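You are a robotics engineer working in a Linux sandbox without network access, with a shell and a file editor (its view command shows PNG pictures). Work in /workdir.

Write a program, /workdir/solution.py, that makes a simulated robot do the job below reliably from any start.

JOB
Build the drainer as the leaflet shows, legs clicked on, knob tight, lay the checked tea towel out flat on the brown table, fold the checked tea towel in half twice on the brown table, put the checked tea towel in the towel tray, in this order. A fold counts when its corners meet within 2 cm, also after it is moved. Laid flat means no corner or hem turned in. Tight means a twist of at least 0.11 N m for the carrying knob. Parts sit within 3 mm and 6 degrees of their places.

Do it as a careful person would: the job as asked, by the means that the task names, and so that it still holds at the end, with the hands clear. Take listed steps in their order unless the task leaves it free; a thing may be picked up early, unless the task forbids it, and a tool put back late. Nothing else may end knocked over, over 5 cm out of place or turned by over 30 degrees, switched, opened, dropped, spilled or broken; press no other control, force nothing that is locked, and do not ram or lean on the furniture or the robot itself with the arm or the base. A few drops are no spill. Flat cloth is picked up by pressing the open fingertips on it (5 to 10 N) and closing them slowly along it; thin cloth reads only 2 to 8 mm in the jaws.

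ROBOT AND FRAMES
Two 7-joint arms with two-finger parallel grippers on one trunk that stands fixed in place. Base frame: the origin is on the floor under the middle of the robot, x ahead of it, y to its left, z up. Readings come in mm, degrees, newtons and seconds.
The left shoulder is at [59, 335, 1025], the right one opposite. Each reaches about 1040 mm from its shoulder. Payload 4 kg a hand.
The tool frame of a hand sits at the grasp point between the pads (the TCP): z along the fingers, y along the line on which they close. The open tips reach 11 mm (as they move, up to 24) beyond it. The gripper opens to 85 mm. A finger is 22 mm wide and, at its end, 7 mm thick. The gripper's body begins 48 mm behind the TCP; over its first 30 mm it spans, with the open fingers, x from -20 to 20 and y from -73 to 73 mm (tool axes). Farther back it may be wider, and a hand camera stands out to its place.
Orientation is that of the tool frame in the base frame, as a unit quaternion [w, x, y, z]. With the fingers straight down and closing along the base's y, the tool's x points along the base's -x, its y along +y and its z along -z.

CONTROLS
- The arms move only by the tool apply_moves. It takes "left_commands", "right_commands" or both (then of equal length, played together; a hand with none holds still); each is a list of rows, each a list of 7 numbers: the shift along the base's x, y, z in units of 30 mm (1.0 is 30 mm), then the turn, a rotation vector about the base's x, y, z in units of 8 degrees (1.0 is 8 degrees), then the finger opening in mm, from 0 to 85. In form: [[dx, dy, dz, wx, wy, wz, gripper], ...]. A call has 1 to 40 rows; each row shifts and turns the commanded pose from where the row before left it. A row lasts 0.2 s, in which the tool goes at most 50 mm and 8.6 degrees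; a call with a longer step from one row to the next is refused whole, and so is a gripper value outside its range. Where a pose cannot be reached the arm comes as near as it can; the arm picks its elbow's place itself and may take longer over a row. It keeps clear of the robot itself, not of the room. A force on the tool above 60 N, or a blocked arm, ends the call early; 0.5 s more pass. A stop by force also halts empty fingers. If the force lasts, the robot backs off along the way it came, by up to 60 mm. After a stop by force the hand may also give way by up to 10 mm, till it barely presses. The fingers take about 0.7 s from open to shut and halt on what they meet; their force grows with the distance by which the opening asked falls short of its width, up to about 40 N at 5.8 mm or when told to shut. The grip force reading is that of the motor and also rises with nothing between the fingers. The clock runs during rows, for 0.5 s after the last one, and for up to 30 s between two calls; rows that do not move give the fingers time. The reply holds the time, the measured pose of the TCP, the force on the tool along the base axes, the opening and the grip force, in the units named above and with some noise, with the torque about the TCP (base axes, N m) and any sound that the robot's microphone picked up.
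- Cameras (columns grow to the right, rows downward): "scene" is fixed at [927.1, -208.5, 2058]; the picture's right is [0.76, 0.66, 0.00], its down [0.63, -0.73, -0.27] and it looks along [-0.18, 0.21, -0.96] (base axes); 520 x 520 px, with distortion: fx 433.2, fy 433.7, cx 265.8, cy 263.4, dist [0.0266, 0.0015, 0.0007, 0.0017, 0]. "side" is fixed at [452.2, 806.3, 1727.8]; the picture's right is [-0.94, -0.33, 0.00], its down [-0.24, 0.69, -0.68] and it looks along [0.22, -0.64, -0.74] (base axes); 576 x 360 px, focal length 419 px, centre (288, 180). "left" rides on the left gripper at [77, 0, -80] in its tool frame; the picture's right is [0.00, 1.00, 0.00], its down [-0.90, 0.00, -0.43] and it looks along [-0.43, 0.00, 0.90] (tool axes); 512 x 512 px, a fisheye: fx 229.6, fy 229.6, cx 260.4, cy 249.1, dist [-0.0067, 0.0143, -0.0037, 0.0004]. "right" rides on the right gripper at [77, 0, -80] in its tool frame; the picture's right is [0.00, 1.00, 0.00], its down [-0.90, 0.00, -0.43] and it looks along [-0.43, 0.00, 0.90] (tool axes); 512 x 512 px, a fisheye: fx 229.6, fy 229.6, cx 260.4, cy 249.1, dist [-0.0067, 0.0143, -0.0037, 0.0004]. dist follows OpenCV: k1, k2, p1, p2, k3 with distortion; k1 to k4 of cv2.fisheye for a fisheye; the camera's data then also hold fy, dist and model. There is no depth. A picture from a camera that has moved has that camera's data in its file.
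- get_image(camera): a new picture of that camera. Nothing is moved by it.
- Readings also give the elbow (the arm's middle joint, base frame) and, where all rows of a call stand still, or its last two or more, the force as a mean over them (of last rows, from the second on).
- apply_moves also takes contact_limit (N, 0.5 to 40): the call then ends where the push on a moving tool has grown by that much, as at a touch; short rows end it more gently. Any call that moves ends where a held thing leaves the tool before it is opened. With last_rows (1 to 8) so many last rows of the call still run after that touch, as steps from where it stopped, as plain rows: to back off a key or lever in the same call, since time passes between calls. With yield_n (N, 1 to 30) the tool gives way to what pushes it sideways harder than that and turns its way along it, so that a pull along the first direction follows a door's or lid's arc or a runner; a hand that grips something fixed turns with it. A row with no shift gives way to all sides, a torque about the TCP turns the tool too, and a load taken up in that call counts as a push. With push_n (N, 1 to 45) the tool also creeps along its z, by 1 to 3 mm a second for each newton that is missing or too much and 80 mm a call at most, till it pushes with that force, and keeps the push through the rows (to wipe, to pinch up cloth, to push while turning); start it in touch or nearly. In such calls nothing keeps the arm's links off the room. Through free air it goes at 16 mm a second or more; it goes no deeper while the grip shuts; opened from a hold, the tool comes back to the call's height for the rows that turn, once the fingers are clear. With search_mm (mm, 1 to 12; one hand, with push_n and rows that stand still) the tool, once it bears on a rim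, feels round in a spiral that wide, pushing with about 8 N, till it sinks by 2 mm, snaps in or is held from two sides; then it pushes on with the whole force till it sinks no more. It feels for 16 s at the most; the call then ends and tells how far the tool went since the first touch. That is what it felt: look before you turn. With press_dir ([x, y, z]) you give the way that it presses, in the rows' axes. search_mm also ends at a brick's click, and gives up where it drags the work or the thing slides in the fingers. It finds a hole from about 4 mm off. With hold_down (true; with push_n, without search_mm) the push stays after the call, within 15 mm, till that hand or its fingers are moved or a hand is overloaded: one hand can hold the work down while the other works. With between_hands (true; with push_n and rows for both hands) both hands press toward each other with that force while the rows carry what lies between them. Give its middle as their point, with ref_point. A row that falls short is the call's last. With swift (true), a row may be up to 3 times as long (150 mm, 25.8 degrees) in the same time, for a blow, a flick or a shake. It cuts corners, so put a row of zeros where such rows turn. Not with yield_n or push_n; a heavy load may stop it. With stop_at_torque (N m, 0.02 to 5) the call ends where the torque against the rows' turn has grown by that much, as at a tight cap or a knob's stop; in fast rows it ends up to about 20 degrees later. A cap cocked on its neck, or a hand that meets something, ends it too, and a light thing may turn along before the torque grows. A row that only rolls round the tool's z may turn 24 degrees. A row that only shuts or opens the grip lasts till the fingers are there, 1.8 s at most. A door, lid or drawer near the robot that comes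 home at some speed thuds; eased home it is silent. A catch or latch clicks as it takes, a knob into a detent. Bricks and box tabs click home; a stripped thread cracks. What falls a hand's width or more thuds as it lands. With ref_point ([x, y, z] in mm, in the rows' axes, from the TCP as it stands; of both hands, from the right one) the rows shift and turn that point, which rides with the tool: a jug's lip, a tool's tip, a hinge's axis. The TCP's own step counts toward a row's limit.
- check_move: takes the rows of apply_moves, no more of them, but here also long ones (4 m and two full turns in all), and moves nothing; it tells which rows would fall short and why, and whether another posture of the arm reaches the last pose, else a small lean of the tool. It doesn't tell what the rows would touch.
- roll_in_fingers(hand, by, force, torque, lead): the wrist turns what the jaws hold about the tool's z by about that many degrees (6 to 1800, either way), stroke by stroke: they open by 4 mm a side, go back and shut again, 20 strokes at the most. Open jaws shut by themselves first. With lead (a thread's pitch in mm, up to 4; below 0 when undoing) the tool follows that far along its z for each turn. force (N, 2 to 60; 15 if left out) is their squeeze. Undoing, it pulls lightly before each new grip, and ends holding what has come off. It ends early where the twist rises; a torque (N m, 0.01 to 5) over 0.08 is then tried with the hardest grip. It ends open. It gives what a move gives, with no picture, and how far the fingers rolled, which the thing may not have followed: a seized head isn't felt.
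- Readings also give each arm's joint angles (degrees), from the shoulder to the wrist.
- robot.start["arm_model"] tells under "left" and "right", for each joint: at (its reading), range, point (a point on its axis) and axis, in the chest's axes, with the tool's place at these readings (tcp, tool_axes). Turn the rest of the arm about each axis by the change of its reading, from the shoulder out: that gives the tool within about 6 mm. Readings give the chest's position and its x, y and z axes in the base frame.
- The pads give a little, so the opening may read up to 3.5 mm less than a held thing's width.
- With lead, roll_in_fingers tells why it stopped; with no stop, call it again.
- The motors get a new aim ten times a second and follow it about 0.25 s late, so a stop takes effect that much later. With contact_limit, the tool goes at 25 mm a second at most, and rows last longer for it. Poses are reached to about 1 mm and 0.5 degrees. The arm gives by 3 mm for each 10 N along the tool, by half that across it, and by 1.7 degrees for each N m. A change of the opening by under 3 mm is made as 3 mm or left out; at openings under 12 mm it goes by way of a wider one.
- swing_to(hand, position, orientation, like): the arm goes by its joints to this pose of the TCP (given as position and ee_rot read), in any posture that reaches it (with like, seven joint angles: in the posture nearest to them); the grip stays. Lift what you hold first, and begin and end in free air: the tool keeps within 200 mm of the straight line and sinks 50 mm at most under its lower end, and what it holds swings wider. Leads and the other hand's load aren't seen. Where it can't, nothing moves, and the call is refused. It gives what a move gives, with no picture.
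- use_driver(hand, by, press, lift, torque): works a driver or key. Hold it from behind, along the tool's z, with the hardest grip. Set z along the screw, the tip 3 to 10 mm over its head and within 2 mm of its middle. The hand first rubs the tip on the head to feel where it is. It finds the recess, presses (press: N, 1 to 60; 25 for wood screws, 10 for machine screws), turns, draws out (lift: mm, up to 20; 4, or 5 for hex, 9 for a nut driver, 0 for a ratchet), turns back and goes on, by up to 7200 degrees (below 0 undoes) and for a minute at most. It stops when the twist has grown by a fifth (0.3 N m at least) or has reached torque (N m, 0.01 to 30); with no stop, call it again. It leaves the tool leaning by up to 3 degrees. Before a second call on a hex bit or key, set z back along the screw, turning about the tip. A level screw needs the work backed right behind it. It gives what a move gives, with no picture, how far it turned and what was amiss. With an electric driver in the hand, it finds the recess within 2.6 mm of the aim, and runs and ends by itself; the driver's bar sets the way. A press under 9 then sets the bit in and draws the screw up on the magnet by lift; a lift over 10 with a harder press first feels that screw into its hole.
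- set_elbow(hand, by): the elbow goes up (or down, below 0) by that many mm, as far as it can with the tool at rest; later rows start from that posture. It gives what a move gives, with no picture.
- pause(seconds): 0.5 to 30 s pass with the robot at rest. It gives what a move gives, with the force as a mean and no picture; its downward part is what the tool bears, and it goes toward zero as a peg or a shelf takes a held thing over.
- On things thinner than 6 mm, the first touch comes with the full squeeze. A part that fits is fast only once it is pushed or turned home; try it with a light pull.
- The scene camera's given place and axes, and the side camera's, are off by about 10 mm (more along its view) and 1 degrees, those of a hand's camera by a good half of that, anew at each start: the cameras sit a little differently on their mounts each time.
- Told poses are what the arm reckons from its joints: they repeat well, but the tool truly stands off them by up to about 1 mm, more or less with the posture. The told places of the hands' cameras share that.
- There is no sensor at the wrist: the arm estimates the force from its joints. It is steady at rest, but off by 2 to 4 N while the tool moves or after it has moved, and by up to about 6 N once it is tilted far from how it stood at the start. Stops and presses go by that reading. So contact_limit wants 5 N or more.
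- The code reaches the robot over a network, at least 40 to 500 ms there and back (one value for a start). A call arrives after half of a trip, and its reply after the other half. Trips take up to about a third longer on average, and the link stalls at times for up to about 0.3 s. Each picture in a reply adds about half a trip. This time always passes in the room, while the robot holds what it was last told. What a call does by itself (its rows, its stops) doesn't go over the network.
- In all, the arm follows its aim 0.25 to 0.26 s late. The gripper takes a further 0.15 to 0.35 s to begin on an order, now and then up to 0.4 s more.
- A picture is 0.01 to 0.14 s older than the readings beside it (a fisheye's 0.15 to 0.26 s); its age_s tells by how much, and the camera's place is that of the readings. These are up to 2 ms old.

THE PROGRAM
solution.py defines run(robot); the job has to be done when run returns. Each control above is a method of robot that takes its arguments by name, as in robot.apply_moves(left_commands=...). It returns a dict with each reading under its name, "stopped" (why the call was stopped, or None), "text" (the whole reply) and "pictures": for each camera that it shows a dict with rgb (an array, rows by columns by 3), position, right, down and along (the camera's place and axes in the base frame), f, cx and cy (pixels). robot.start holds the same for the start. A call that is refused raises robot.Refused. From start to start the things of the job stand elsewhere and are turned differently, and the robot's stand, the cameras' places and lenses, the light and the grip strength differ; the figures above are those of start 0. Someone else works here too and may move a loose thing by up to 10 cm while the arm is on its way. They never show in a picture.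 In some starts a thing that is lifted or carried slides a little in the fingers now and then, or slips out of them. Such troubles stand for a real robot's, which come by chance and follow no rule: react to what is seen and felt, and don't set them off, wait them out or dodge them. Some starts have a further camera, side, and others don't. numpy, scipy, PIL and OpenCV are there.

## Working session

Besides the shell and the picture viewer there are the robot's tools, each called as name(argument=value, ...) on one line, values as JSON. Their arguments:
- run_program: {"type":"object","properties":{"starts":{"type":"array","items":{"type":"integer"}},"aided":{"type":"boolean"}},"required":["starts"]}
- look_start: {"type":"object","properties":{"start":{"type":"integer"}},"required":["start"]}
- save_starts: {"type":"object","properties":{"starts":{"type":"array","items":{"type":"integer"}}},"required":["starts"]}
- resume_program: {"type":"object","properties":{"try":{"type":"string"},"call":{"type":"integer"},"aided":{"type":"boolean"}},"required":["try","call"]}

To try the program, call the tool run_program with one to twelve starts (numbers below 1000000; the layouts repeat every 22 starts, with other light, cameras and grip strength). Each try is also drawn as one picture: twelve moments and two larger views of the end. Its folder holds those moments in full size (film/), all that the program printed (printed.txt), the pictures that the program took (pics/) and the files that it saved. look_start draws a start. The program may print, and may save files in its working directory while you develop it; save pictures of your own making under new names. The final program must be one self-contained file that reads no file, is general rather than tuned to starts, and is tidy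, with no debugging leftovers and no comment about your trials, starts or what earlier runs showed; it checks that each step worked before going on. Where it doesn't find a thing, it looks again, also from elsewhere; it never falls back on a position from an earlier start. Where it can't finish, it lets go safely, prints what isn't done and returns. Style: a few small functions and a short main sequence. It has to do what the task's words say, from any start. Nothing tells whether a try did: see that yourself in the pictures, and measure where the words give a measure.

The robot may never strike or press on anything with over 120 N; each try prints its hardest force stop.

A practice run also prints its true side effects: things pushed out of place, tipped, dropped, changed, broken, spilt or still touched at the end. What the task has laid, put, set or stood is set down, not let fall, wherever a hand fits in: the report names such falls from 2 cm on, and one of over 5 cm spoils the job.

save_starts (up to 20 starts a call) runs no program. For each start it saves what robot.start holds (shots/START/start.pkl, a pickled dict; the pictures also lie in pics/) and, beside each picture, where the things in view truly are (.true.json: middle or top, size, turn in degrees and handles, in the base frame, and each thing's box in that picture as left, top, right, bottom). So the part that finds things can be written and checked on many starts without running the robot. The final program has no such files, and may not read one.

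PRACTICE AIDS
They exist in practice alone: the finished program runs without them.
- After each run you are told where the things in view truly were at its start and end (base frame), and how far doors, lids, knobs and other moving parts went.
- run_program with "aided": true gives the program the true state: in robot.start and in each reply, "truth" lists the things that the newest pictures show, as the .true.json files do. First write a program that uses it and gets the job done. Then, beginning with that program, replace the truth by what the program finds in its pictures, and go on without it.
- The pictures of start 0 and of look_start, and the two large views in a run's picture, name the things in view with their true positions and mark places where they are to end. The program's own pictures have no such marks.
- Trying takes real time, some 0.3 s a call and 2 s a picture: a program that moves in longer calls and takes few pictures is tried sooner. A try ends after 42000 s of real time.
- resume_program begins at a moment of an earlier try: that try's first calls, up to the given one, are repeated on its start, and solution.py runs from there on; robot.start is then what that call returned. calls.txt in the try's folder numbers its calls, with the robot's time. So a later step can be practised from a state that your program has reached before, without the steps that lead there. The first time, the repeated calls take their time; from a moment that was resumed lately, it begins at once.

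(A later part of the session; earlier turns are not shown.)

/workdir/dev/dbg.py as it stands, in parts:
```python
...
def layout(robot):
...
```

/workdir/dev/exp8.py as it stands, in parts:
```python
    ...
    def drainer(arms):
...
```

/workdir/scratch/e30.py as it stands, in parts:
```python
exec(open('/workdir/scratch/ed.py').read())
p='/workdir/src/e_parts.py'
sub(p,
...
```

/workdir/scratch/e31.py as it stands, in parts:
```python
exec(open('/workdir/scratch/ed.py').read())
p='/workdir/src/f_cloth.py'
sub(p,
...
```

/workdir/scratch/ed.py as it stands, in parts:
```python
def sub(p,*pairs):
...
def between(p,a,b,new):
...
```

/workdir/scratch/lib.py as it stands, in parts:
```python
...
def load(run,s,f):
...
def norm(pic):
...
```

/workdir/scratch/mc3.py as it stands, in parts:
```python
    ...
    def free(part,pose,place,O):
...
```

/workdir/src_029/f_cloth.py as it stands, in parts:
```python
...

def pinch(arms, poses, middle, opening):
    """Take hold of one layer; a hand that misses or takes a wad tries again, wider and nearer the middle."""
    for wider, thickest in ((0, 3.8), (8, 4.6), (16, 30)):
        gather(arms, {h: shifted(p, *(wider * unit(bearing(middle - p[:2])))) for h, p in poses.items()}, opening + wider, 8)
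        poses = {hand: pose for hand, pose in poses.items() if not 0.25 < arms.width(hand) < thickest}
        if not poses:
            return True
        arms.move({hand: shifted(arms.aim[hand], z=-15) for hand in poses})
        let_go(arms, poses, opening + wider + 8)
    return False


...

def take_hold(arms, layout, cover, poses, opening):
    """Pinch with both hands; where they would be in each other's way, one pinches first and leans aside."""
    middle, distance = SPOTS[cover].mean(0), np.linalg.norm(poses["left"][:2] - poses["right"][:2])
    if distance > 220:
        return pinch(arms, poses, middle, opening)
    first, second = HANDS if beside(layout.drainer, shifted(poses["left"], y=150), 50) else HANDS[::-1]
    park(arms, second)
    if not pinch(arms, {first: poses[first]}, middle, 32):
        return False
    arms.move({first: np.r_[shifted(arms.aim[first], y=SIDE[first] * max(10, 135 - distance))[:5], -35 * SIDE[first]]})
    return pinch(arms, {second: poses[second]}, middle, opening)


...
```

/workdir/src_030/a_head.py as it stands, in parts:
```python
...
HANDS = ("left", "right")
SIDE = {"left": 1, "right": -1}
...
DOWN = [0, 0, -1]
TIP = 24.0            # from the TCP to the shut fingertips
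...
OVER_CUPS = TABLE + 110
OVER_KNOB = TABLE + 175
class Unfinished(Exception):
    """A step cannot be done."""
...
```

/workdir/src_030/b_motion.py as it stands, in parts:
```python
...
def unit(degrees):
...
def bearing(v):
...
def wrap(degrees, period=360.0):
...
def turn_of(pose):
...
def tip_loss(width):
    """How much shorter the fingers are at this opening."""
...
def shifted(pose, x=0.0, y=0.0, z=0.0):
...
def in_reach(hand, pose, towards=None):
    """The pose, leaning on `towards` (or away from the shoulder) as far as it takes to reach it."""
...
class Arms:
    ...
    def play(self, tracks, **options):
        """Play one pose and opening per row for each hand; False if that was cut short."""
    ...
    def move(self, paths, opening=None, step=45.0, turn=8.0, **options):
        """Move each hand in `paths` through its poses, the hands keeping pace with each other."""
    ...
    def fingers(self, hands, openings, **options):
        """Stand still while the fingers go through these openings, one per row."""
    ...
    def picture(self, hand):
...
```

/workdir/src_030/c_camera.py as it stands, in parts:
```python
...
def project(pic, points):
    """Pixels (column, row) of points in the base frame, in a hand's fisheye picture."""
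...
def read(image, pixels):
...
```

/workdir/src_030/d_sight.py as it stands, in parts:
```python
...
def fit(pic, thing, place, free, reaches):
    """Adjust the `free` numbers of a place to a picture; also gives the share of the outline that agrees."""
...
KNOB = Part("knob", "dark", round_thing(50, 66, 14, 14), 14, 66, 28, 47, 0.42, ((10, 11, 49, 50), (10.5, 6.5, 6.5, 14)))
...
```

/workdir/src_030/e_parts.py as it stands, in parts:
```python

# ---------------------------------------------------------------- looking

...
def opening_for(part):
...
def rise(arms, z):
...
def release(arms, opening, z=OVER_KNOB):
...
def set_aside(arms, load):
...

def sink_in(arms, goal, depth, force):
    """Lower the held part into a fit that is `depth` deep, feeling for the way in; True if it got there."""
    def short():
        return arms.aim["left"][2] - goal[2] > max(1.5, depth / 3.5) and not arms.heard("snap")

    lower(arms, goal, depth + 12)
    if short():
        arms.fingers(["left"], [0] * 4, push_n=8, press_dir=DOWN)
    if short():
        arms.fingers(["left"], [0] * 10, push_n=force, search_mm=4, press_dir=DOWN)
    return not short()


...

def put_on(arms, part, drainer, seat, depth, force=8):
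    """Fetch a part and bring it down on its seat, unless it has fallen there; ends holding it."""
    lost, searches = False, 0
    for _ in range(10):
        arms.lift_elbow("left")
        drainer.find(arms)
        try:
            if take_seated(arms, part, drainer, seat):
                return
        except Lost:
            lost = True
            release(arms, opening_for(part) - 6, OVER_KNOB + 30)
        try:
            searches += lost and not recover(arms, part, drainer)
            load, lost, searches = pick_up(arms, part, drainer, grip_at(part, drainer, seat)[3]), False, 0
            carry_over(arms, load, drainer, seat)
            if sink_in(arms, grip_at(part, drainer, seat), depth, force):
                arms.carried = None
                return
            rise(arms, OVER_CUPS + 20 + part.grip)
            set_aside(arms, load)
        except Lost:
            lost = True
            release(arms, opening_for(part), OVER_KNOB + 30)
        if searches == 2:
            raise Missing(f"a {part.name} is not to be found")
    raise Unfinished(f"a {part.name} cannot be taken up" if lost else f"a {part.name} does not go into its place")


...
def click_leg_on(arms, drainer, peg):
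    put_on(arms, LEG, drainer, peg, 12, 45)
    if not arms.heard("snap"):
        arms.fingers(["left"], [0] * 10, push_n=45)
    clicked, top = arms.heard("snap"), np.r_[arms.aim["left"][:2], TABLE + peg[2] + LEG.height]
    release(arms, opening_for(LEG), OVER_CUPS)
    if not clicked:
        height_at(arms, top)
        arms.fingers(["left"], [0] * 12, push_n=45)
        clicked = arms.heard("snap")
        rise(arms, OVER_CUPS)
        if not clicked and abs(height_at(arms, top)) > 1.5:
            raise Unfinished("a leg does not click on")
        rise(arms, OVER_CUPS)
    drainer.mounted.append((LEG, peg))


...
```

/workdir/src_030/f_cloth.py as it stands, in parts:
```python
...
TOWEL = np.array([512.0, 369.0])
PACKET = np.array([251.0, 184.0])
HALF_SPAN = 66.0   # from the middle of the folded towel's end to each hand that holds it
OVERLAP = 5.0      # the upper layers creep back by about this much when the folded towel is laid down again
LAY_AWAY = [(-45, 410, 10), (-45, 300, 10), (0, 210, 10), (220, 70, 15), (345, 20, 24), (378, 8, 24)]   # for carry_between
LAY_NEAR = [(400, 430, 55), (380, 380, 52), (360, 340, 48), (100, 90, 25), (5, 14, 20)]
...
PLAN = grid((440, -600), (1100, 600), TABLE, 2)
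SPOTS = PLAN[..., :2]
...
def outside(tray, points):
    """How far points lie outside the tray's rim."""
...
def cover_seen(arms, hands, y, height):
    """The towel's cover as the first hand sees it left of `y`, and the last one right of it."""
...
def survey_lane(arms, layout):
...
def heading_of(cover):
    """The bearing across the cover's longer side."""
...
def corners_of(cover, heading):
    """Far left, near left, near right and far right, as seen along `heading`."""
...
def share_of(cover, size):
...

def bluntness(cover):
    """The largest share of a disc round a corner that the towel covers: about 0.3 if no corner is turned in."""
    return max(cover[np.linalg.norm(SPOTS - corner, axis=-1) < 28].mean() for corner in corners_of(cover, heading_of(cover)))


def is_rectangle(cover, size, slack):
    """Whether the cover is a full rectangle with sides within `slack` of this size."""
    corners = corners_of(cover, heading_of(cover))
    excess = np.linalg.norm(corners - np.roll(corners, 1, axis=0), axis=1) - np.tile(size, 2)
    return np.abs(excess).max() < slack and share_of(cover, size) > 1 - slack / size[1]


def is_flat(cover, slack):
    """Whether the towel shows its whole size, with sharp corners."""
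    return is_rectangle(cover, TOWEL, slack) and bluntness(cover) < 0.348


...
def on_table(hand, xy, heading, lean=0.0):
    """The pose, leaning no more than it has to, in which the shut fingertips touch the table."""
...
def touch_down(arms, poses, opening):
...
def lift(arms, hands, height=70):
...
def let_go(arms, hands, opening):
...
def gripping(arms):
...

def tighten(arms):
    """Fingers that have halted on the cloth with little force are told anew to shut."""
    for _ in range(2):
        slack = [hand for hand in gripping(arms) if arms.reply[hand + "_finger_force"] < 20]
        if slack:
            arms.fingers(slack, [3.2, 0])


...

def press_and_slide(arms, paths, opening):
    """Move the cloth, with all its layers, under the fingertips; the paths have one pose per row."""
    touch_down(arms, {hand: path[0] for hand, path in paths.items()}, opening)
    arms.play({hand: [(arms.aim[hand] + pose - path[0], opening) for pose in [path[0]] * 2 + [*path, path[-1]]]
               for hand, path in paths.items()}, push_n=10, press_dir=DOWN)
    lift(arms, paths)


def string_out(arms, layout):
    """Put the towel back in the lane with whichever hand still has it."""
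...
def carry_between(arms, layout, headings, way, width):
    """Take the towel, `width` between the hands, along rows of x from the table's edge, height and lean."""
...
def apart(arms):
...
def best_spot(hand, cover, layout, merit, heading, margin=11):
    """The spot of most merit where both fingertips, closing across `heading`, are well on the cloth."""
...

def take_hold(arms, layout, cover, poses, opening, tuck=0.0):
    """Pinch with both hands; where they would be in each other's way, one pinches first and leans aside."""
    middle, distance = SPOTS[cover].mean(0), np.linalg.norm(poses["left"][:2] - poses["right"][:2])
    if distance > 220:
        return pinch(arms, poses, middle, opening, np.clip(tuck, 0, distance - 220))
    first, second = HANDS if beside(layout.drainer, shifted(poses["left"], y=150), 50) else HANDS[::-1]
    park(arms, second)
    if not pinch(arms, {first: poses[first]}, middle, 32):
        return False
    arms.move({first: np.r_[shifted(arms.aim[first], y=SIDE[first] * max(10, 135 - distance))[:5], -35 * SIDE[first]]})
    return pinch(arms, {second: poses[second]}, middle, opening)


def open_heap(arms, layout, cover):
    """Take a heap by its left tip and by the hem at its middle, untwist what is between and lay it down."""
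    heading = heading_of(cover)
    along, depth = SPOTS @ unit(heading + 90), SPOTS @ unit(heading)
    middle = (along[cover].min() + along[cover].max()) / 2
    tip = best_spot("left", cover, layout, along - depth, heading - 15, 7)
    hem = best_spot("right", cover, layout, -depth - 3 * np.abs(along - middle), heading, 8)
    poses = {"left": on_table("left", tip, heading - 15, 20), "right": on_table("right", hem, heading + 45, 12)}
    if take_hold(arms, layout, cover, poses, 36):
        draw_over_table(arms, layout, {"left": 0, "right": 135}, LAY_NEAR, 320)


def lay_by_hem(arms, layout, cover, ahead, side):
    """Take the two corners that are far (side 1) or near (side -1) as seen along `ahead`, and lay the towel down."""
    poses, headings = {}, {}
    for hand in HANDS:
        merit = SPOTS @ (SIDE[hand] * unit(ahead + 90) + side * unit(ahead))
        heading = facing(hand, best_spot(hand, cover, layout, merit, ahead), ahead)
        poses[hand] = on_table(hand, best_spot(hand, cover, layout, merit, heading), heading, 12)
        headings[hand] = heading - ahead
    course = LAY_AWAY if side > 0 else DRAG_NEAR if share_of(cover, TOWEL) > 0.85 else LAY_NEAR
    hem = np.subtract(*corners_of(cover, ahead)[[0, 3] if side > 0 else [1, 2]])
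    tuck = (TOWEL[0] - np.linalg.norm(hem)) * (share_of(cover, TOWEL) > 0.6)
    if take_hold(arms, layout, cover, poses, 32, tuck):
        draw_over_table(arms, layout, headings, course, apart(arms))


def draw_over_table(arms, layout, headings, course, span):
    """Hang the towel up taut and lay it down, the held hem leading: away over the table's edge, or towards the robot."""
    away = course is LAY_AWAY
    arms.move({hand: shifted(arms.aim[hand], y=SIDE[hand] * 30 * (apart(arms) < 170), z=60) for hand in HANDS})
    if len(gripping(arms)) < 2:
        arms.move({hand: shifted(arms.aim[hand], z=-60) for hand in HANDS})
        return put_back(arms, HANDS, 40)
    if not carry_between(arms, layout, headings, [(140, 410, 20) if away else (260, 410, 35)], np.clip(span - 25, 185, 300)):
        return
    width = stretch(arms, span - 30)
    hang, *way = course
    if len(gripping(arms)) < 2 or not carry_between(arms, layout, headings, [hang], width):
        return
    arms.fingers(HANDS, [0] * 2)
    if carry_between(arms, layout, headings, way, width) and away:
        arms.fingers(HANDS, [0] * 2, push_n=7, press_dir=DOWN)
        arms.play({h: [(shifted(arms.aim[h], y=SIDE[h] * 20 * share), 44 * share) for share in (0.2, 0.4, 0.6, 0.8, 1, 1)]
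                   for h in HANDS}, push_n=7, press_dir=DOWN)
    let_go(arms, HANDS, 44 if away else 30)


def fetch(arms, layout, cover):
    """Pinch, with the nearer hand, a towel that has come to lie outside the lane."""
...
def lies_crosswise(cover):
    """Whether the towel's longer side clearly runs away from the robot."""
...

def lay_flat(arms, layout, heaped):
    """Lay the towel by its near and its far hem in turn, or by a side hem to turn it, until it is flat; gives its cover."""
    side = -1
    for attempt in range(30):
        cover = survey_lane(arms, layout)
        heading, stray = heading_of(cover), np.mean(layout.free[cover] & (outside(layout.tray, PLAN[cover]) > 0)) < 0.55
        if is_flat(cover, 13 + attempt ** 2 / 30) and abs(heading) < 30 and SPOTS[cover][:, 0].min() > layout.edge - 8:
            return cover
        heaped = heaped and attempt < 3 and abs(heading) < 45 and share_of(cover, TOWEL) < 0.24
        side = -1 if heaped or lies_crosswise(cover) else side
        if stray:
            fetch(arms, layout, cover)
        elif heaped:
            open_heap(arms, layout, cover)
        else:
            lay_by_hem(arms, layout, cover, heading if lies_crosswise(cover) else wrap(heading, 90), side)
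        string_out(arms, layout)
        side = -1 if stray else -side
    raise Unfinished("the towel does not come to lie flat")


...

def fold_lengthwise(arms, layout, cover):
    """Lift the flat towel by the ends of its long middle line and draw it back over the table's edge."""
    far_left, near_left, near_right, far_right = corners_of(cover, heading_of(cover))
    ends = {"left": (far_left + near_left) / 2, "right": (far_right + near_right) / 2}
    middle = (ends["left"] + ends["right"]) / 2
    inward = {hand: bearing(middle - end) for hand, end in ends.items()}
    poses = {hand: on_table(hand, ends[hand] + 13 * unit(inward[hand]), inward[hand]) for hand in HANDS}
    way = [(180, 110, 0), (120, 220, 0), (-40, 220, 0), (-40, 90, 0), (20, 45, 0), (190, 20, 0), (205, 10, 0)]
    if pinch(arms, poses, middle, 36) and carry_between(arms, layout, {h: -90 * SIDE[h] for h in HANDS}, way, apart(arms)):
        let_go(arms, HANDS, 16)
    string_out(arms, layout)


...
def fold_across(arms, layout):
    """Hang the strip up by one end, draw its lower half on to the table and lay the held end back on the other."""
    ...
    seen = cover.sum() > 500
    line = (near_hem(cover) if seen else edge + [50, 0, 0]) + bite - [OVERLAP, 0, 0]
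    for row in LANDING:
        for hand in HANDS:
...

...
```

```bash
cd /workdir && cat > scratch/p31.py <<'E'
exec(open('/workdir/scratch/ed.py').read())
P='/workdir/src/e_parts.py'; C='/workdir/src/f_cloth.py'
sub(P,('''def sink_in(arms, goal, depth, force):
    """Lower the held part into a fit that is `depth` deep, feeling for the way in; True if it got there."""''',
'''def bearable(arms, force):
    """The push, up to this force, that the fingers pass on without sliding along the part."""
    return float(np.clip(arms.reply["left_finger_force"], 8, force))


def sink_in(arms, goal, depth, force):
    """Lower the held part into a fit that is `depth` deep, feeling for the way in; True if it got there."""'''),
('push_n=force, search_mm=4','push_n=bearable(arms, force), search_mm=4'),
('''        arms.fingers(["left"], [0] * 10, push_n=45)
    clicked''','''        arms.fingers(["left"], [0] * 10, push_n=bearable(arms, 45))
    clicked'''),
('''def put_on(arms, part, drainer, seat, depth, force=8):
    """Fetch a part and bring it down on its seat, unless it has fallen there; ends holding it."""''',
'''def thread_has_caught(arms, drainer):
    """Whether the plate comes along when the held knob is lifted a little."""
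    heights = []
    for z in (7, -7):
        arms.move({"left": shifted(arms.aim["left"], z=z)}, step=3)
        heights.append(fit(arms.picture("left"), drainer.slab, drainer.place, [0, 1, 2, 3], (12, 8, 4, 2))[0][2])
    return heights[0] > heights[1] + 3


def put_on(arms, part, drainer, seat, depth, force=8):
    """Fetch a part and bring it down on its seat, unless it is there already; ends holding it."""'''),
('''            rise(arms, OVER_CUPS + 20 + part.grip)
            set_aside(arms, load)
''','''            if part is KNOB and thread_has_caught(arms, drainer):
                release(arms, opening_for(part) - 6, OVER_KNOB + 30)
            else:
                rise(arms, OVER_CUPS + 20 + part.grip)
                set_aside(arms, load)
'''))
sub(C,('OVERLAP = 5.0      # the upper layers creep back by about this much when the folded towel is laid down again\n',''),
(' + bite - [OVERLAP, 0, 0]',' + bite'))
between(C,'def bluntness(','def is_rectangle(','''def bluntness(cover, corners):
    """The largest share of a disc round one of these corners that the towel covers: about 0.3 if none is turned in."""
    return max(cover[np.linalg.norm(SPOTS - corner, axis=-1) < 28].mean() for corner in corners)


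''')
between(C,'def is_flat(','# -------','''def is_flat(cover, leniency):
    """Whether the towel shows its whole size, with sharp corners."""
    corners = corners_of(cover, heading_of(cover))
    return is_rectangle(cover, TOWEL, 13 + leniency / 3) and bluntness(cover, corners) < SHARP + leniency / 600


def is_far_hem_flat(cover):
    corners = corners_of(cover, heading_of(cover))[[0, 3]]
    return np.linalg.norm(np.subtract(*corners)) > TOWEL[0] - 10 and bluntness(cover, corners) < SHARP


''')
sub(C,('HALF_SPAN = 66.0 ','SHARP = 0.348      # the most bluntness of a corner that lies flat\nHALF_SPAN = 66.0 '))
between(C,'def tighten(','def press_and_slide(','''def tighten(arms, hands=HANDS, **options):
    """Fingers that have halted on the cloth with little force are told anew to shut."""
    for _ in range(2):
        slack = [h for h in gripping(arms) if h in hands and arms.width(h) > 2.6 and arms.reply[h + "_finger_force"] < 14]
        if slack:
            arms.fingers(slack, [3.2, 0], **options)


def gather(arms, poses, opening):
    """Press the open fingertips on the cloth, shut them slowly along it and lift a little."""
    touch_down(arms, poses, opening)
    closing = np.linspace(opening, 0, 4 + int(opening / 12))
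    arms.fingers(poses, [opening] * 2 + [*closing, 0], push_n=8, press_dir=DOWN)
    tighten(arms, poses, push_n=8, press_dir=DOWN)
    arms.move({hand: shifted(arms.aim[hand], z=20) for hand in poses}, step=10)
    tighten(arms)


def stroke(arms, ways, opening):
    """Open the fingers with their tips pressed on the cloth, which draws it flat, while each hand goes its level way."""
    def pose(hand, width):
        longer = turn_of(arms.aim[hand]).apply([0, 0, tip_loss(width)])
        return shifted(arms.aim[hand], *longer + np.r_[ways[hand], 0] * width / opening)

    arms.fingers(ways, [0] * 2, push_n=7, press_dir=DOWN)
    widths = [*np.linspace(0, opening, 2 + opening // 10)[1:], opening]
    arms.play({hand: [(pose(hand, width), width) for width in widths] for hand in ways}, push_n=7, press_dir=DOWN)
    lift(arms, ways)


def put_back(arms, hands, opening):
    """Let go of cloth that has only just been lifted, and undo the gathering."""
    if hands:
        arms.move({hand: shifted(arms.aim[hand], z=-17) for hand in hands})
        stroke(arms, dict.fromkeys(hands, (0, 0)), opening)


def pinch(arms, poses, middle, opening):
    """Take hold of one layer with each hand, or let go with all. A hand that misses or takes a wad tries again,
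    wider and nearer the middle."""
    hands = list(poses)
    for width, thickest in ((opening, 3.0), (opening + 8, 4.2), (opening + 16, 30)):
        gather(arms, poses, width)
        poses = {hand: in_reach(hand, shifted(pose, *6 * unit(bearing(middle - pose[:2]))), bearing(pose[4:]))
                 for hand, pose in poses.items() if not 1.3 < arms.width(hand) < thickest}
        if not poses:
            return True
        put_back(arms, poses, width)
    put_back(arms, [hand for hand in hands if hand not in poses], 40)
    return False


''')
sub(C,('def take_hold(arms, layout, cover, poses, opening, tuck=0.0):','def take_hold(arms, layout, cover, poses, opening):'),
('pinch(arms, poses, middle, opening, np.clip(tuck, 0, distance - 220))','pinch(arms, poses, middle, opening)'),
('on_table("left", tip, heading - 15, 20)','on_table("left", tip + 4 * unit(heading), heading - 15, 20)'),
('''        poses[hand] = on_table(hand, best_spot(hand, cover, layout, merit, heading), heading, 12)
''','''        spot = best_spot(hand, cover, layout, merit, heading) + 10 * unit(ahead) * (side < 0)
        poses[hand] = on_table(hand, spot, heading, 12)
'''),
('''    hem = np.subtract(*corners_of(cover, ahead)[[0, 3] if side > 0 else [1, 2]])
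    tuck = (TOWEL[0] - np.linalg.norm(hem)) * (share_of(cover, TOWEL) > 0.6)
    if take_hold(arms, layout, cover, poses, 32, tuck):''','''    if take_hold(arms, layout, cover, poses, 32):'''),
('''        arms.fingers(HANDS, [0] * 2, push_n=7, press_dir=DOWN)
        arms.play({h: [(shifted(arms.aim[h], y=SIDE[h] * 20 * share), 44 * share) for share in (0.2, 0.4, 0.6, 0.8, 1, 1)]
                   for h in HANDS}, push_n=7, press_dir=DOWN)
    let_go(arms, HANDS, 44 if away else 30)
''','''        stroke(arms, {hand: (0, 20 * SIDE[hand]) for hand in HANDS}, 44)
    else:
        let_go(arms, HANDS, 30)


def iron(arms, cover):
    """Pin the towel inside each far corner with one finger, and stroke out over the corner with the other."""
    ahead, poses, ways = heading_of(cover), {}, {}
    for hand, rough in zip(HANDS, corners_of(cover, ahead)[[0, 3]]):
        axes, heading = np.array([unit(ahead), unit(ahead + 90 * SIDE[hand])]), ahead - 40 * SIDE[hand]
        corner = (SPOTS[cover & (np.linalg.norm(SPOTS - rough, axis=-1) < 90)] @ axes.T).max(0) @ axes
        corner = np.clip(corner, (0, -np.inf), (890, np.inf))
        ways[hand] = 40 * unit(heading + 90 * SIDE[hand])
        poses[hand] = shifted(on_table(hand, corner - 0.75 * ways[hand] + 8 * unit(heading), heading), *-ways[hand])
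    touch_down(arms, poses, 0.0)
    stroke(arms, ways, 80)
'''))
between(C,'def lay_flat(','# -------','''def next_step(cover, steps):
    """What a towel needs after these steps: to be ironed, or laid by its far or near hem, or turned by a side hem.
    Laying it by the far hem draws the near corners flat; a far corner that ironing does not open has to come near."""
    laid_out = steps[-1] in ("far", "iron")
    if lies_crosswise(cover):
        return "side"
    if laid_out and is_rectangle(cover, TOWEL, 40):
        if is_far_hem_flat(cover) and steps[-3:] != ["far"] * 3:
            return "far"
        return "side" if steps[-1] == "iron" else "iron"
    if laid_out and len(steps) > 6 and "side" not in steps[-6:]:
        return "side"
    return "near" if laid_out or steps[-1] == "fetch" else "far"


def lay_flat(arms, layout, heaped):
    """Work on the towel, step by step, until it is flat; gives its cover."""
    steps = ["far"]
    for attempt in range(20):
        cover = survey_lane(arms, layout)
        heading = heading_of(cover)
        if is_flat(cover, attempt) and abs(heading) < 30 and SPOTS[cover][:, 0].min() > layout.edge - 8:
            return cover
        heaped = heaped and attempt < 3 and abs(heading) < 45 and share_of(cover, TOWEL) < 0.24
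        stray = np.mean(layout.free[cover] & (outside(layout.tray, PLAN[cover]) > 0)) < 0.55
        steps.append("fetch" if stray else "open" if heaped else next_step(cover, steps))
        if stray:
            fetch(arms, layout, cover)
        elif heaped:
            open_heap(arms, layout, cover)
        elif steps[-1] == "iron":
            iron(arms, cover)
        elif lies_crosswise(cover):
            lay_by_hem(arms, layout, cover, wrap(heading + 20, 180) - 20, -1)
        else:
            turn, side = {"far": (0, 1), "near": (0, -1), "side": (-90, -1)}[steps[-1]]
            lay_by_hem(arms, layout, cover, wrap(heading, 90) + turn, side)
        string_out(arms, layout)
    raise Unfinished("the towel does not come to lie flat")


''')
sub(C,('''def fold_lengthwise(''','''def off_middle(arms, hand, inward):
    """How much more of the towel lies to one side of a hand that has pinched its end than to the other."""
    offsets = SPOTS[cover_seen(arms, [hand], 0, 2)] - arms.aim[hand][:2]
    aside = offsets[np.abs(offsets @ unit(inward) - 35) < 12] @ unit(inward + 90)
    return abs(aside.max(initial=0) + aside.min(initial=0))


def fold_lengthwise('''),
('''    if pinch(arms, poses, middle, 36) and carry_between(arms, layout, {h: -90 * SIDE[h] for h in HANDS}, way, apart(arms)):
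        let_go(arms, HANDS, 16)
''','''    if not pinch(arms, poses, middle, 36):
        return
    if max(off_middle(arms, hand, inward[hand]) for hand in HANDS) > 13:
        put_back(arms, HANDS, 40)
    elif carry_between(arms, layout, {hand: -90 * SIDE[hand] for hand in HANDS}, way, apart(arms)):
        let_go(arms, HANDS, 16)
'''))
E
python3 scratch/p31.py && sh mk.sh && cat > scratch/vis.py <<'E'
exec(open('/workdir/scratch/s0.py').read())
p=cam.load('/workdir/start0/pics/000_left.png')
pose=shifted(on_table('left',np.array([700.,240]),-90),z=19); T=turn_of(pose); tcp=pose[:3]-T.apply([0,0,TIP])
p.update(position=tcp+T.apply([77,0,-80]),right=T.apply([0,1,0]),down=T.apply([-.9,0,-.43]),along=T.apply([-.43,0,.9]))
for inw in (0,15,23,35,47,60,80):
    print(inw,[ (a,np.round([np.hypot(*(u-[p['cx'],p['cy']]))/p['f'],(u[1]-p['cy'])/p['f']],2).tolist()) for a in (150,168,190,210) for u in [project(p,[700+a,240-inw,742])]])
E
python3 scratch/vis.py
```

```text
1703 solution.py
0 [(150, [0.82, 0.09]), (168, [0.87, 0.09]), (190, [0.93, 0.08]), (210, [0.98, 0.08])]
15 [(150, [0.84, 0.02]), (168, [0.89, 0.02]), (190, [0.95, 0.02]), (210, [1.0, 0.02])]
23 [(150, [0.85, -0.02]), (168, [0.91, -0.02]), (190, [0.97, -0.02]), (210, [1.01, -0.02])]
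35 [(150, [0.87, -0.08]), (168, [0.93, -0.08]), (190, [0.99, -0.07]), (210, [1.03, -0.07])]
47 [(150, [0.9, -0.15]), (168, [0.95, -0.14]), (190, [1.01, -0.13]), (210, [1.05, -0.12])]
60 [(150, [0.93, -0.22]), (168, [0.98, -0.21]), (190, [1.04, -0.2]), (210, [1.08, -0.19])]
80 [(150, [0.98, -0.34]), (168, [1.03, -0.32]), (190, [1.08, -0.3]), (210, [1.12, -0.28])]
```

```bash
cd /workdir; ls src dev; wc -l src/*; cat mk.sh; cat dev/ctrace.py; cat dev/trace.py
```

```text
dev:
base0.py
cam.py
clear.py
cloth0.py
ctrace.py
dbg.py
dtrace.py
exp1.py
exp10.py
exp11.py
exp12.py
exp13.py
exp14.py
exp2.py
exp3.py
exp4.py
exp5.py
exp6.py
exp7.py
exp8.py
exp9.py
fake.py
kin.py
mont.py
trace.py

src:
a_head.py
b_motion.py
c_camera.py
d_sight.py
e_parts.py
f_cloth.py
z_main.py
   34 src/a_head.py
  165 src/b_motion.py
   53 src/c_camera.py
  243 src/d_sight.py
  614 src/e_parts.py
  565 src/f_cloth.py
   29 src/z_main.py
 1703 total
cd /workdir; cat src/[a-z]_*.py "$@" > solution.py; python3 -m py_compile solution.py && wc -l solution.py
for n in 'lay_of_the_land pinch string_out open_heap lay_by_hem draw_over_table fetch lay_flat fold_lengthwise turn_strip jut_out take_end lay_end fold_across fold_twice put_in_tray'.split(): traced(n)
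for n in 'stretch near_hem is_rectangle lies_crosswise'.split(): valued(n)
def towel_truth(A, tag):
    if 'truth' not in A.robot.start: return
    for cam in ('scene', 'left', 'right'):
        for t in A.robot.get_image(camera=cam).get('truth') or []:
            if 'own_corners' in t:
                E = np.array(t['own_corners'], float); STATE['E'] = E
                log('TRUE', tag, np.int32(E).tolist(), 'top', int(t['top_z']), 'open', str(t['lies_open']), 'gaps', np.int32([np.linalg.norm(E[i] - E[j]) for i in range(4) for j in range(i)]).tolist()); return E
_survey = survey
def survey(arms, views, height=2):
    c = _survey(arms, views, height); STATE['sv'] = STATE.get('sv', 0) + 1; np.savez_compressed('cover%02d.npz' % STATE['sv'], c=c)
    h = heading_of(c); K = corners_of(c, h)
    log('SURVEY', STATE['sv'], 'pic', STATE['pics'], 'head', h, np.int32(K).tolist(), 'sides', np.int32(np.linalg.norm(K - np.roll(K, 1, 0), axis=1)).tolist(), 'area %.3f' % share_of(c, TOWEL), 'blunt', bluntness(c), 'ymax', SPOTS[c][:, 1].max())
    towel_truth(arms, 'survey'); return c
def after(name):
    f = globals()[name]
    def g(arms, *a, **k):
        r = f(arms, *a, **k); towel_truth(arms, name); return r
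    globals()[name] = g
for n in 'gather carry_between carry_end'.split(): after(n)
_tighten = tighten
def tighten(arms):
    if STATE.get('no_tighten'): return
    before = {h: (arms.width(h), arms.reply[h + '_finger_force']) for h in gripping(arms)}; n = arms.robot.n
    _tighten(arms)
    if arms.robot.n > n:
        log('TIGHTEN', before, {h: (arms.width(h), arms.reply[h + '_finger_force']) for h in before})
        STATE['drops'] = STATE.get('drops', 0) + (len(gripping(arms)) < len(before))
        STATE['no_tighten'] = STATE['drops'] > 1


# ---------------------------------------------------------------- DEV ONLY
import functools, json, traceback
LOG = open("log.txt", "w"); DEPTH = [0]; STATE = {'pics': 0, 'truth': {}}
def fmt(x):
    if isinstance(x, (Part, Slab)): return x.name
    if isinstance(x, (Layout,)): return 'L(%.1f,%.1f,%s)' % (x.edge, x.lane, fmt(x.tray)) if not STATE.get('sv') else ''
    if isinstance(x, np.ndarray): return str(np.round(x, 1).tolist()).replace(' ', '') if x.size < 30 else '<%d>' % x.size
    if isinstance(x, (float, np.floating)): return '%.2f' % x
    if isinstance(x, (tuple, list)): return '(' + ','.join(map(fmt, x)) + ')'
    if isinstance(x, dict): return '{' + ','.join('%s:%s' % (k, fmt(v)) for k, v in x.items()) + '}' if 'rgb' not in x else 'pic'
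    return '' if isinstance(x, (Arms, Drainer)) else str(x)
def log(*a): print(' ' * DEPTH[0] + ' '.join(map(fmt, a)), file=LOG, flush=True)
def traced(name):
    f = globals()[name]
    @functools.wraps(f)
    def g(*a, **k):
        log('>', name, *a, k or ''); DEPTH[0] += 1
        try: r = f(*a, **k)
        finally: DEPTH[0] -= 1
        if r is not None: log('<', name, r)
        return r
    globals()[name] = g
def valued(name):
    f = globals()[name]
    def g(*a, **k):
        r = f(*a, **k); log('=', name, r); return r
    globals()[name] = g
class Spy:
    def __init__(s, robot): s.r = robot; s.start = robot.start; s.Refused = robot.Refused; s.n = 0; s.t = 0
    def __getattr__(s, name):
        def call(**k):
            if s.t > STATE.get('cap', 1e9): raise TimeoutError('cap')
            try: r = getattr(s.r, name)(**k)
            except s.Refused as e: log('REFUSED', name, str(e)[:300]); raise
            s.n += 1; s.t = r.get('time') or s.t
            if name == 'get_image':
                STATE['pics'] += 1; T = r.get('truth') or []
                log('#%d' % s.n, 'pic', STATE['pics'], k['camera'])
                for t in T:
                    if 'own_corners' in t and STATE.get('cloth'): log('   towel', np.int32(t['own_corners']).tolist(), 'top', t['top_z'], str(t.get('lies_open')))
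                json.dump(T, open('truth%03d.json' % STATE['pics'], 'w'))
            elif name != 'pause':
                extra = [l[:110] for l in r['text'].split('\n') if l and not l.startswith(('time', 'left_', 'right_', 'chest', 'stopped', '(left joints', '(right joints'))]
                opts = {a: b for a, b in k.items() if 'commands' not in a and a not in ('position', 'orientation', 'like')}
                for h in HANDS:
                    if h + '_commands' in k or k.get('hand') == h:
                        log('#%d' % s.n, '%.0fs' % s.t, h[0], np.array(r[h + '_position']), 'w', '%.1f/%.0f' % (r[h + '_width'], r[h + '_finger_force']), 'F', np.array(r[h + '_contact_force']), 'q' + str(np.int32(r[h + '_joint angles']).tolist()).replace(' ', ''), 'e%d' % r[h + '_elbow'][1], opts or '', (r['stopped'] or '')[:130].replace('the force on the tool changed by as much as was asked; the commanded pose now lies on the row', 'TOUCH'), extra or '')
            return r
        return call
def guarded(robot, body):
    robot = Spy(robot)
    try: body(Arms(robot))
    except Unfinished as e: print('UNFINISHED', e); log('UNFINISHED', e)
    except Exception as e: print('ERROR', repr(e)[:150]); log(traceback.format_exc())
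    print('t', robot.t)
```

```bash
cd /workdir; cat dev/exp14.py; cat dev/clear.py; cat dev/exp13.py; cat scratch/t14.py; cat cl.sh rl.sh dl.sh
```

```text
_run = run
def run(robot):
    k = layout_no(robot)
    if k in (2, 5, 7, 15, 20): LANDING[:] = [(80, 115, 58), (28, 70, 62)]
    log('LANDING', LANDING)
    def full(arms):
        STATE['cap'] = 2000; _run(arms.robot); log('DONE'); towel_truth(arms, 'done'); all_truth(arms, 'done')
    def begin(arms):
        STATE['cap'] = 800
        clear_table(arms)
        return lay_of_the_land(arms, calibrate(arms, 'left', BASE))
    def tuck(arms):
        layout = begin(arms)
        cover = lay_flat(arms, layout, True); print('flat', arms.robot.t)
        for n in range(3):
            log('FORCED tuck')
            if k == 4:
                for turn in (90, 0):
                    h = heading_of(cover)
                    lay_by_hem(arms, layout, cover, wrap(h, 90) - 90 if turn else h, -1); string_out(arms, layout); cover = survey_lane(arms, layout)
            else:
                lay_by_hem(arms, layout, cover & (SPOTS[..., 1] > SPOTS[cover][:, 1].min() + 110), wrap(heading_of(cover), 90), 1 if k == 6 else -1); string_out(arms, layout)
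            cover = lay_flat(arms, layout, False); print('flat', arms.robot.t); log('FLAT AGAIN')
    def refold(arms):
        layout = begin(arms)
        for n in range(3):
            cover = lay_flat(arms, layout, n == 0); print('flat', arms.robot.t)
            r = fold_twice(arms, layout, cover, 15) and put_in_tray(arms, layout, 15); print('folded', r, arms.robot.t); log('DONE', r)
    guarded(robot, tuck if k in (4, 6, 8) else refold if k in (5, 7) else full)
def truth(A, cam='scene'): return A.robot.get_image(camera=cam)['truth']
BASES = [(610,358),(622,393),(617,394),(618,369),(598,336),(610,387),(621,420),(601,355),(610,360),(615,342),(613,371),(612,368),(621,352),(627,373),(608,363),(622,400),(618,418),(616,348),(614,362),(614,406),(614,421),(614,411)]
def layout_no(robot):
    b = [t for t in robot.start['truth'] if t['name'] == 'drainer base'][0]['centre'][:2]
    return int(np.argmin(np.linalg.norm(np.array(BASES) - b, axis=1)))
def clear_table(A):
    names = ('cutlery cup', 'drainer leg', 'carrying knob', 'marker ring')
    home = {h: pose_of(h, (474, 230 * SIDE[h]), 936, 0, (10, 0)) for h in HANDS}
    A.move(home, swift=True, step=100, turn=24)
    def job(h, t):
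        x, y, _ = t['centre']
        az = bearing(np.array([x - 59, y - 335 * SIDE[h]])); lean = max(0, (np.hypot(x - 59, y - 335 * SIDE[h]) - 660) / 5)
        z = {98: 822, 66: 790, 9: 743}[int(max(t['size'][2], 9))] if t.get('tilt', 0) < 30 else 743; w = min(85, t['size'][0] + 18)
        g = pose_of(h, (x, y), z, az * (lean > 0), unit(az) * lean); up = shifted(g, z=861 - g[2] + (45 if z > 800 else 0))
        out = up.copy(); out[0] = 430; out[1] = SIDE[h] * max(y * SIDE[h], 110)
        a = A.aim[h]
        tr = [(a + (up - a) * s, w) for s in (.25, .5, .75, 1)] + [(up + (g - up) * s, w) for s in (.4, .8, 1, 1)] + [(g, 0)] * 3 + [(g + (up - g) * s, 0) for s in (.5, 1)]
        return tr + [(up + (out - up) * s, 0) for s in (.33, .66, 1, 1)] + [(out, w + 5)]
    T = [t for t in A.robot.start['truth'] if t['name'] in names]
    for sweep in range(3):
        for group in ([t for t in T if t['name'] == names[0]], [t for t in T if t['name'] != names[0]]):
            group.sort(key=lambda t: -t['centre'][1])
            while group:
                a = group.pop(0); far = [t for t in group if a['centre'][1] - t['centre'][1] > 175 and t['centre'][1] < 90 and a['centre'][1] > -60]
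                if far:
                    group.remove(far[0]); A.play({'left': job('left', a), 'right': job('right', far[0])}, swift=True)
                else:
                    h = 'left' if a['centre'][1] > 20 else 'right'; o = 'right' if h == 'left' else 'left'; tr = job(h, a); b = A.aim[o].copy()
                    A.play({h: tr, o: [(b + (home[o] - b) * min(1, (i + 1) / 3), A.opening[o]) for i in range(len(tr))]}, swift=True)
        T = [t for t in truth(A) if t['name'] in names and t['centre'][2] > 735 and t['centre'][0] > 495]
        log('left over', A.reply['time'], [(t['name'], t['centre']) for t in T])
        if not T: break
_play, _row = Arms.play, Arms.row
def long_row(self, hand, pose, opening):
    before, after = turn_of(self.aim[hand]), turn_of(pose)
    shift = pose[:3] - self.aim[hand][:3] - after.apply([0, 0, TIP]) + before.apply([0, 0, TIP])
    turn = (after * before.inv()).as_rotvec(degrees=True)
    self.aim[hand], self.opening[hand] = np.array(pose, float), opening
    return [*map(float, shift / 30), *map(float, turn / 8), float(opening)]
def play(self, tracks, **o):
    Arms.row = long_row if o.get('swift') else _row
    return _play(self, tracks, **o)
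Arms.play = play
_run = run
def run(robot):
    robot = Spy(robot); STATE['cap'] = 3200
    try: _run(robot); log('DONE')
    except Exception as e: print('ERROR', repr(e)[:150]); log(traceback.format_exc())
    print('t', robot.t)
import sys; sys.path.insert(0,'/workdir/dev')
exec(open('/workdir/scratch/s0.py').read())
import fake
V=len(sys.argv)>1
class F(fake.Fake):
    plan=[]
    def apply_moves(s,**k):
        if k.get('contact_limit')==5:
            k={a:(b[:max(1,len(b)*55//100)] if 'commands' in a else b) for a,b in k.items()}; st=super().apply_moves(**k); st['stopped']='touch'; st['text']=''; return st
        st=super().apply_moves(**k)
        return st
def rect(c,size,h):
    d=SPOTS-c; return (np.abs(d@unit(h))<size[0]/2)&(np.abs(d@unit(h+90))<size[1]/2)
seq=[rect((820,-20),(110,300),-5),rect((670,-20),(340,440),3),rect((690,-20),(340,470),3),rect((690,-20),(500,330),3),rect((700,-20),(370,512),2),rect((625,-20),(186,512),0),
     rect((775,-50),(512,186),3),rect((730,-50),(512,186),1),rect((770,-50),(512,186),2),rect((650,-50),(252,186),2),rect((650,-50),(252,186),2),rect((600,-50),(252,186),1),rect((695,-420),(252,186),0)]
cover_seen=lambda *a: seq.pop(0)
locate=lambda *a,**k:np.array([695,-420,770,0,0,0.])
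calibrate=lambda a,h,sl:np.array([695,-420,770,0,0,0.])
fit=lambda pic,th,pl,*a:(np.array(pl,float),1)
R=F(3); A=Arms(R); A.picture=lambda h:None
W=[(2,2),(2,2),(2,5),(2,0.1),(2,2),(5,5),(0.1,2),(0.1,2)]
_g=gather
def gather(arms,poses,opening,force):
    _g(arms,poses,opening,force); w=W.pop(0) if W else (2,2)
    for h,x in zip(HANDS,w):
        if h in poses: arms.reply[h+'_width']=x
    print('gather',{h:np.int32(p).tolist() for h,p in poses.items()},opening,w)
for n in 'open_heap lay_by_hem fetch string_out fold_lengthwise turn_strip jut_out take_end fold_across put_in_tray lay_end pinch'.split():
    def mk(f,n):
        def g(*a):
            r=f(*a); print(n,r); return r
        return g
    globals()[n]=mk(globals()[n],n)
for h in HANDS: A.swing(h,park_pose(h),WRIST_DOWN)
finish_towel(A,np.array([610,358,756,5,0,0.])); clear_hands(A); print(R.st['time'],len(seq))
# cl.sh RUN START : compact cloth log
python3 - $1 $2 <<'P'
import re,sys
out=[]
T=open(f'/workdir/runs/{sys.argv[1]}_start{sys.argv[2]}/log.txt').read()
for l in T[T.find('> lay_of_the'):].split('\n'):
    l=l.strip()
    if m:=re.match(r'SURVEY (\d+).* sides (\S+) area (\S+) blunt (\S+)',l): out.append(f'\nS{m[1]} {m[2]} a{m[3]} b{m[4]}')
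    elif m:=re.match(r'TRUE survey (\S+) top (\d+) open (\S+) gaps (\S+)',l): out.append(f'top{m[2]} g{m[4]}')
    elif m:=re.match(r'TRUE hang.* gaps (\S+)',l): out.append('hang'+m[1])
    elif m:=re.match(r'> lay_by_hem .*> (\S+) (\S+)$',l): out.append(f'|hem{float(m[1]):.0f}/{m[2]}')
    elif m:=re.match(r'> (open_heap|fetch|fold_lengthwise|turn_strip|fold_across|put_in_tray|take_end)',l): out.append('|'+m[1].split('_')[0])
    elif m:=re.match(r'= stretch (\d+)',l): out.append('str'+m[1])
    elif m:=re.match(r'< (pinch|put_in_tray|fold_twice|lay_end) (False|\(\))',l): out.append(m[1][:5]+'-FAIL')
    elif m:=re.match(r'#\d+ (\d+)s ([lr]) \[(\d+)\S*?,(-?\d+).* w (\S+) F.*push_n:(8|12),press',l): out.append(f'{m[2]}({m[3]},{m[4]})')
    elif m:=re.match(r'TIGHTEN (.*)',l): out.append('T'+re.sub(r'left|right|\.\d+(?=\))|[{}:]|0(?=,)','',m[1]).replace(' ','>'))
    elif re.search('DONE|FORCED|UNFIN|Error:|overload|above 60',l): out.append('!!'+(l[:8]+'reach' if 'reach' in l else l[:60]))
print(' '.join(out))
P
# rl.sh RUN START : recovery digest
python3 - $1 $2 <<'P'
import re,sys
out=[]; t=0; part=None; T={}
name={'leg':'drainer leg','cup':'cutlery cup','knob':'carrying knob','ring':'marker ring','plate':'hole plate'}
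I=lambda s:re.sub(r'\.\d+','',s).replace('-0,','0,').replace('-0]','0]')
for l in open(f'/workdir/runs/{sys.argv[1]}_start{sys.argv[2]}/log.txt'):
    l=l.strip()
    if m:=re.match(r'#(\d+) (\d+)s',l): t=int(m[2]); c=m[1]
    if m:=re.match(r'> put_on +(\w+)',l): part=m[1]
    elif l.startswith('> put_plate_on'): part='plate'
    elif l.startswith('> lay_of_the'): out.append(f'\nCLOTH t{t}'); break
    elif m:=re.match(r'FORCED DROP (.*)',l): out.append(f'\nDROP {m[1]} t{t} #{c}')
    elif 'left the tool' in l and ' w ' in l and 'contact_limit' not in l and 'push_n' not in l: out.append(f'\nSLIP {part} t{t} #{c} '+I(re.search(r'\[\S+\]',l)[0]))
    elif m:=re.match(r'ALL (lost) (.*) (\[\S+\]) (\d+) (\S+)',l):
        if m[2]==name[part] and (int(m[4])>2 or part in('ring','plate','knob')): out.append(f'true{I(m[3])}/{m[4]}')
    elif m:=re.match(r'< find_stray \((\S+\]),',l): out.append('|'+I(m[1]))
    elif m:=re.match(r'= tilted_plate (\S+)',l): out.append('|'+I(m[1]))
    elif l.startswith('> find_stray'): out.append(f'f{t}'); rec=1
    elif m:=re.match(r'= best_grasp (\S+)',l):
        if out and out[-1][0]=='|': out.append('g'+I(m[1]))
    elif m:=re.match(r'= lower (\S+)',l):
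        if out and out[-1][0] in 'gs|': out.append('low'+I(m[1]))
    elif m:=re.match(r'= free_spot (\S+)',l): out.append('s'+I(m[1]))
    elif l.startswith('< sink_in True') and out and not out[-1].startswith('OK'): out.append(f'OK{t}')
    elif re.search('UNFIN|Error:|passed its limit|blocked',l): out.append('!!'+l[:30])
    if 'thud' in l: out.append('thud')
print(' '.join(out), 'END',t)
P
# dl.sh RUN START FROMCALL TOCALL : compact drainer log
sh lg.sh $1 $2 | awk -v a=$3 -v b=$4 '{ if (match($0,/^ *#[0-9]+/)) { n=substr($0,RSTART,RLENGTH); gsub(/[ #]/,"",n); n+=0 } if (n>=a && n<=b) print }' | grep -v "= standing\|= lying\|= fit" | sed -E 's/^ +//; s/ q\[.*\] e-?[0-9]+//; s/\.[0-9]([],])/\1/g; s/ l \[/ [/' | cut -c1-170
```

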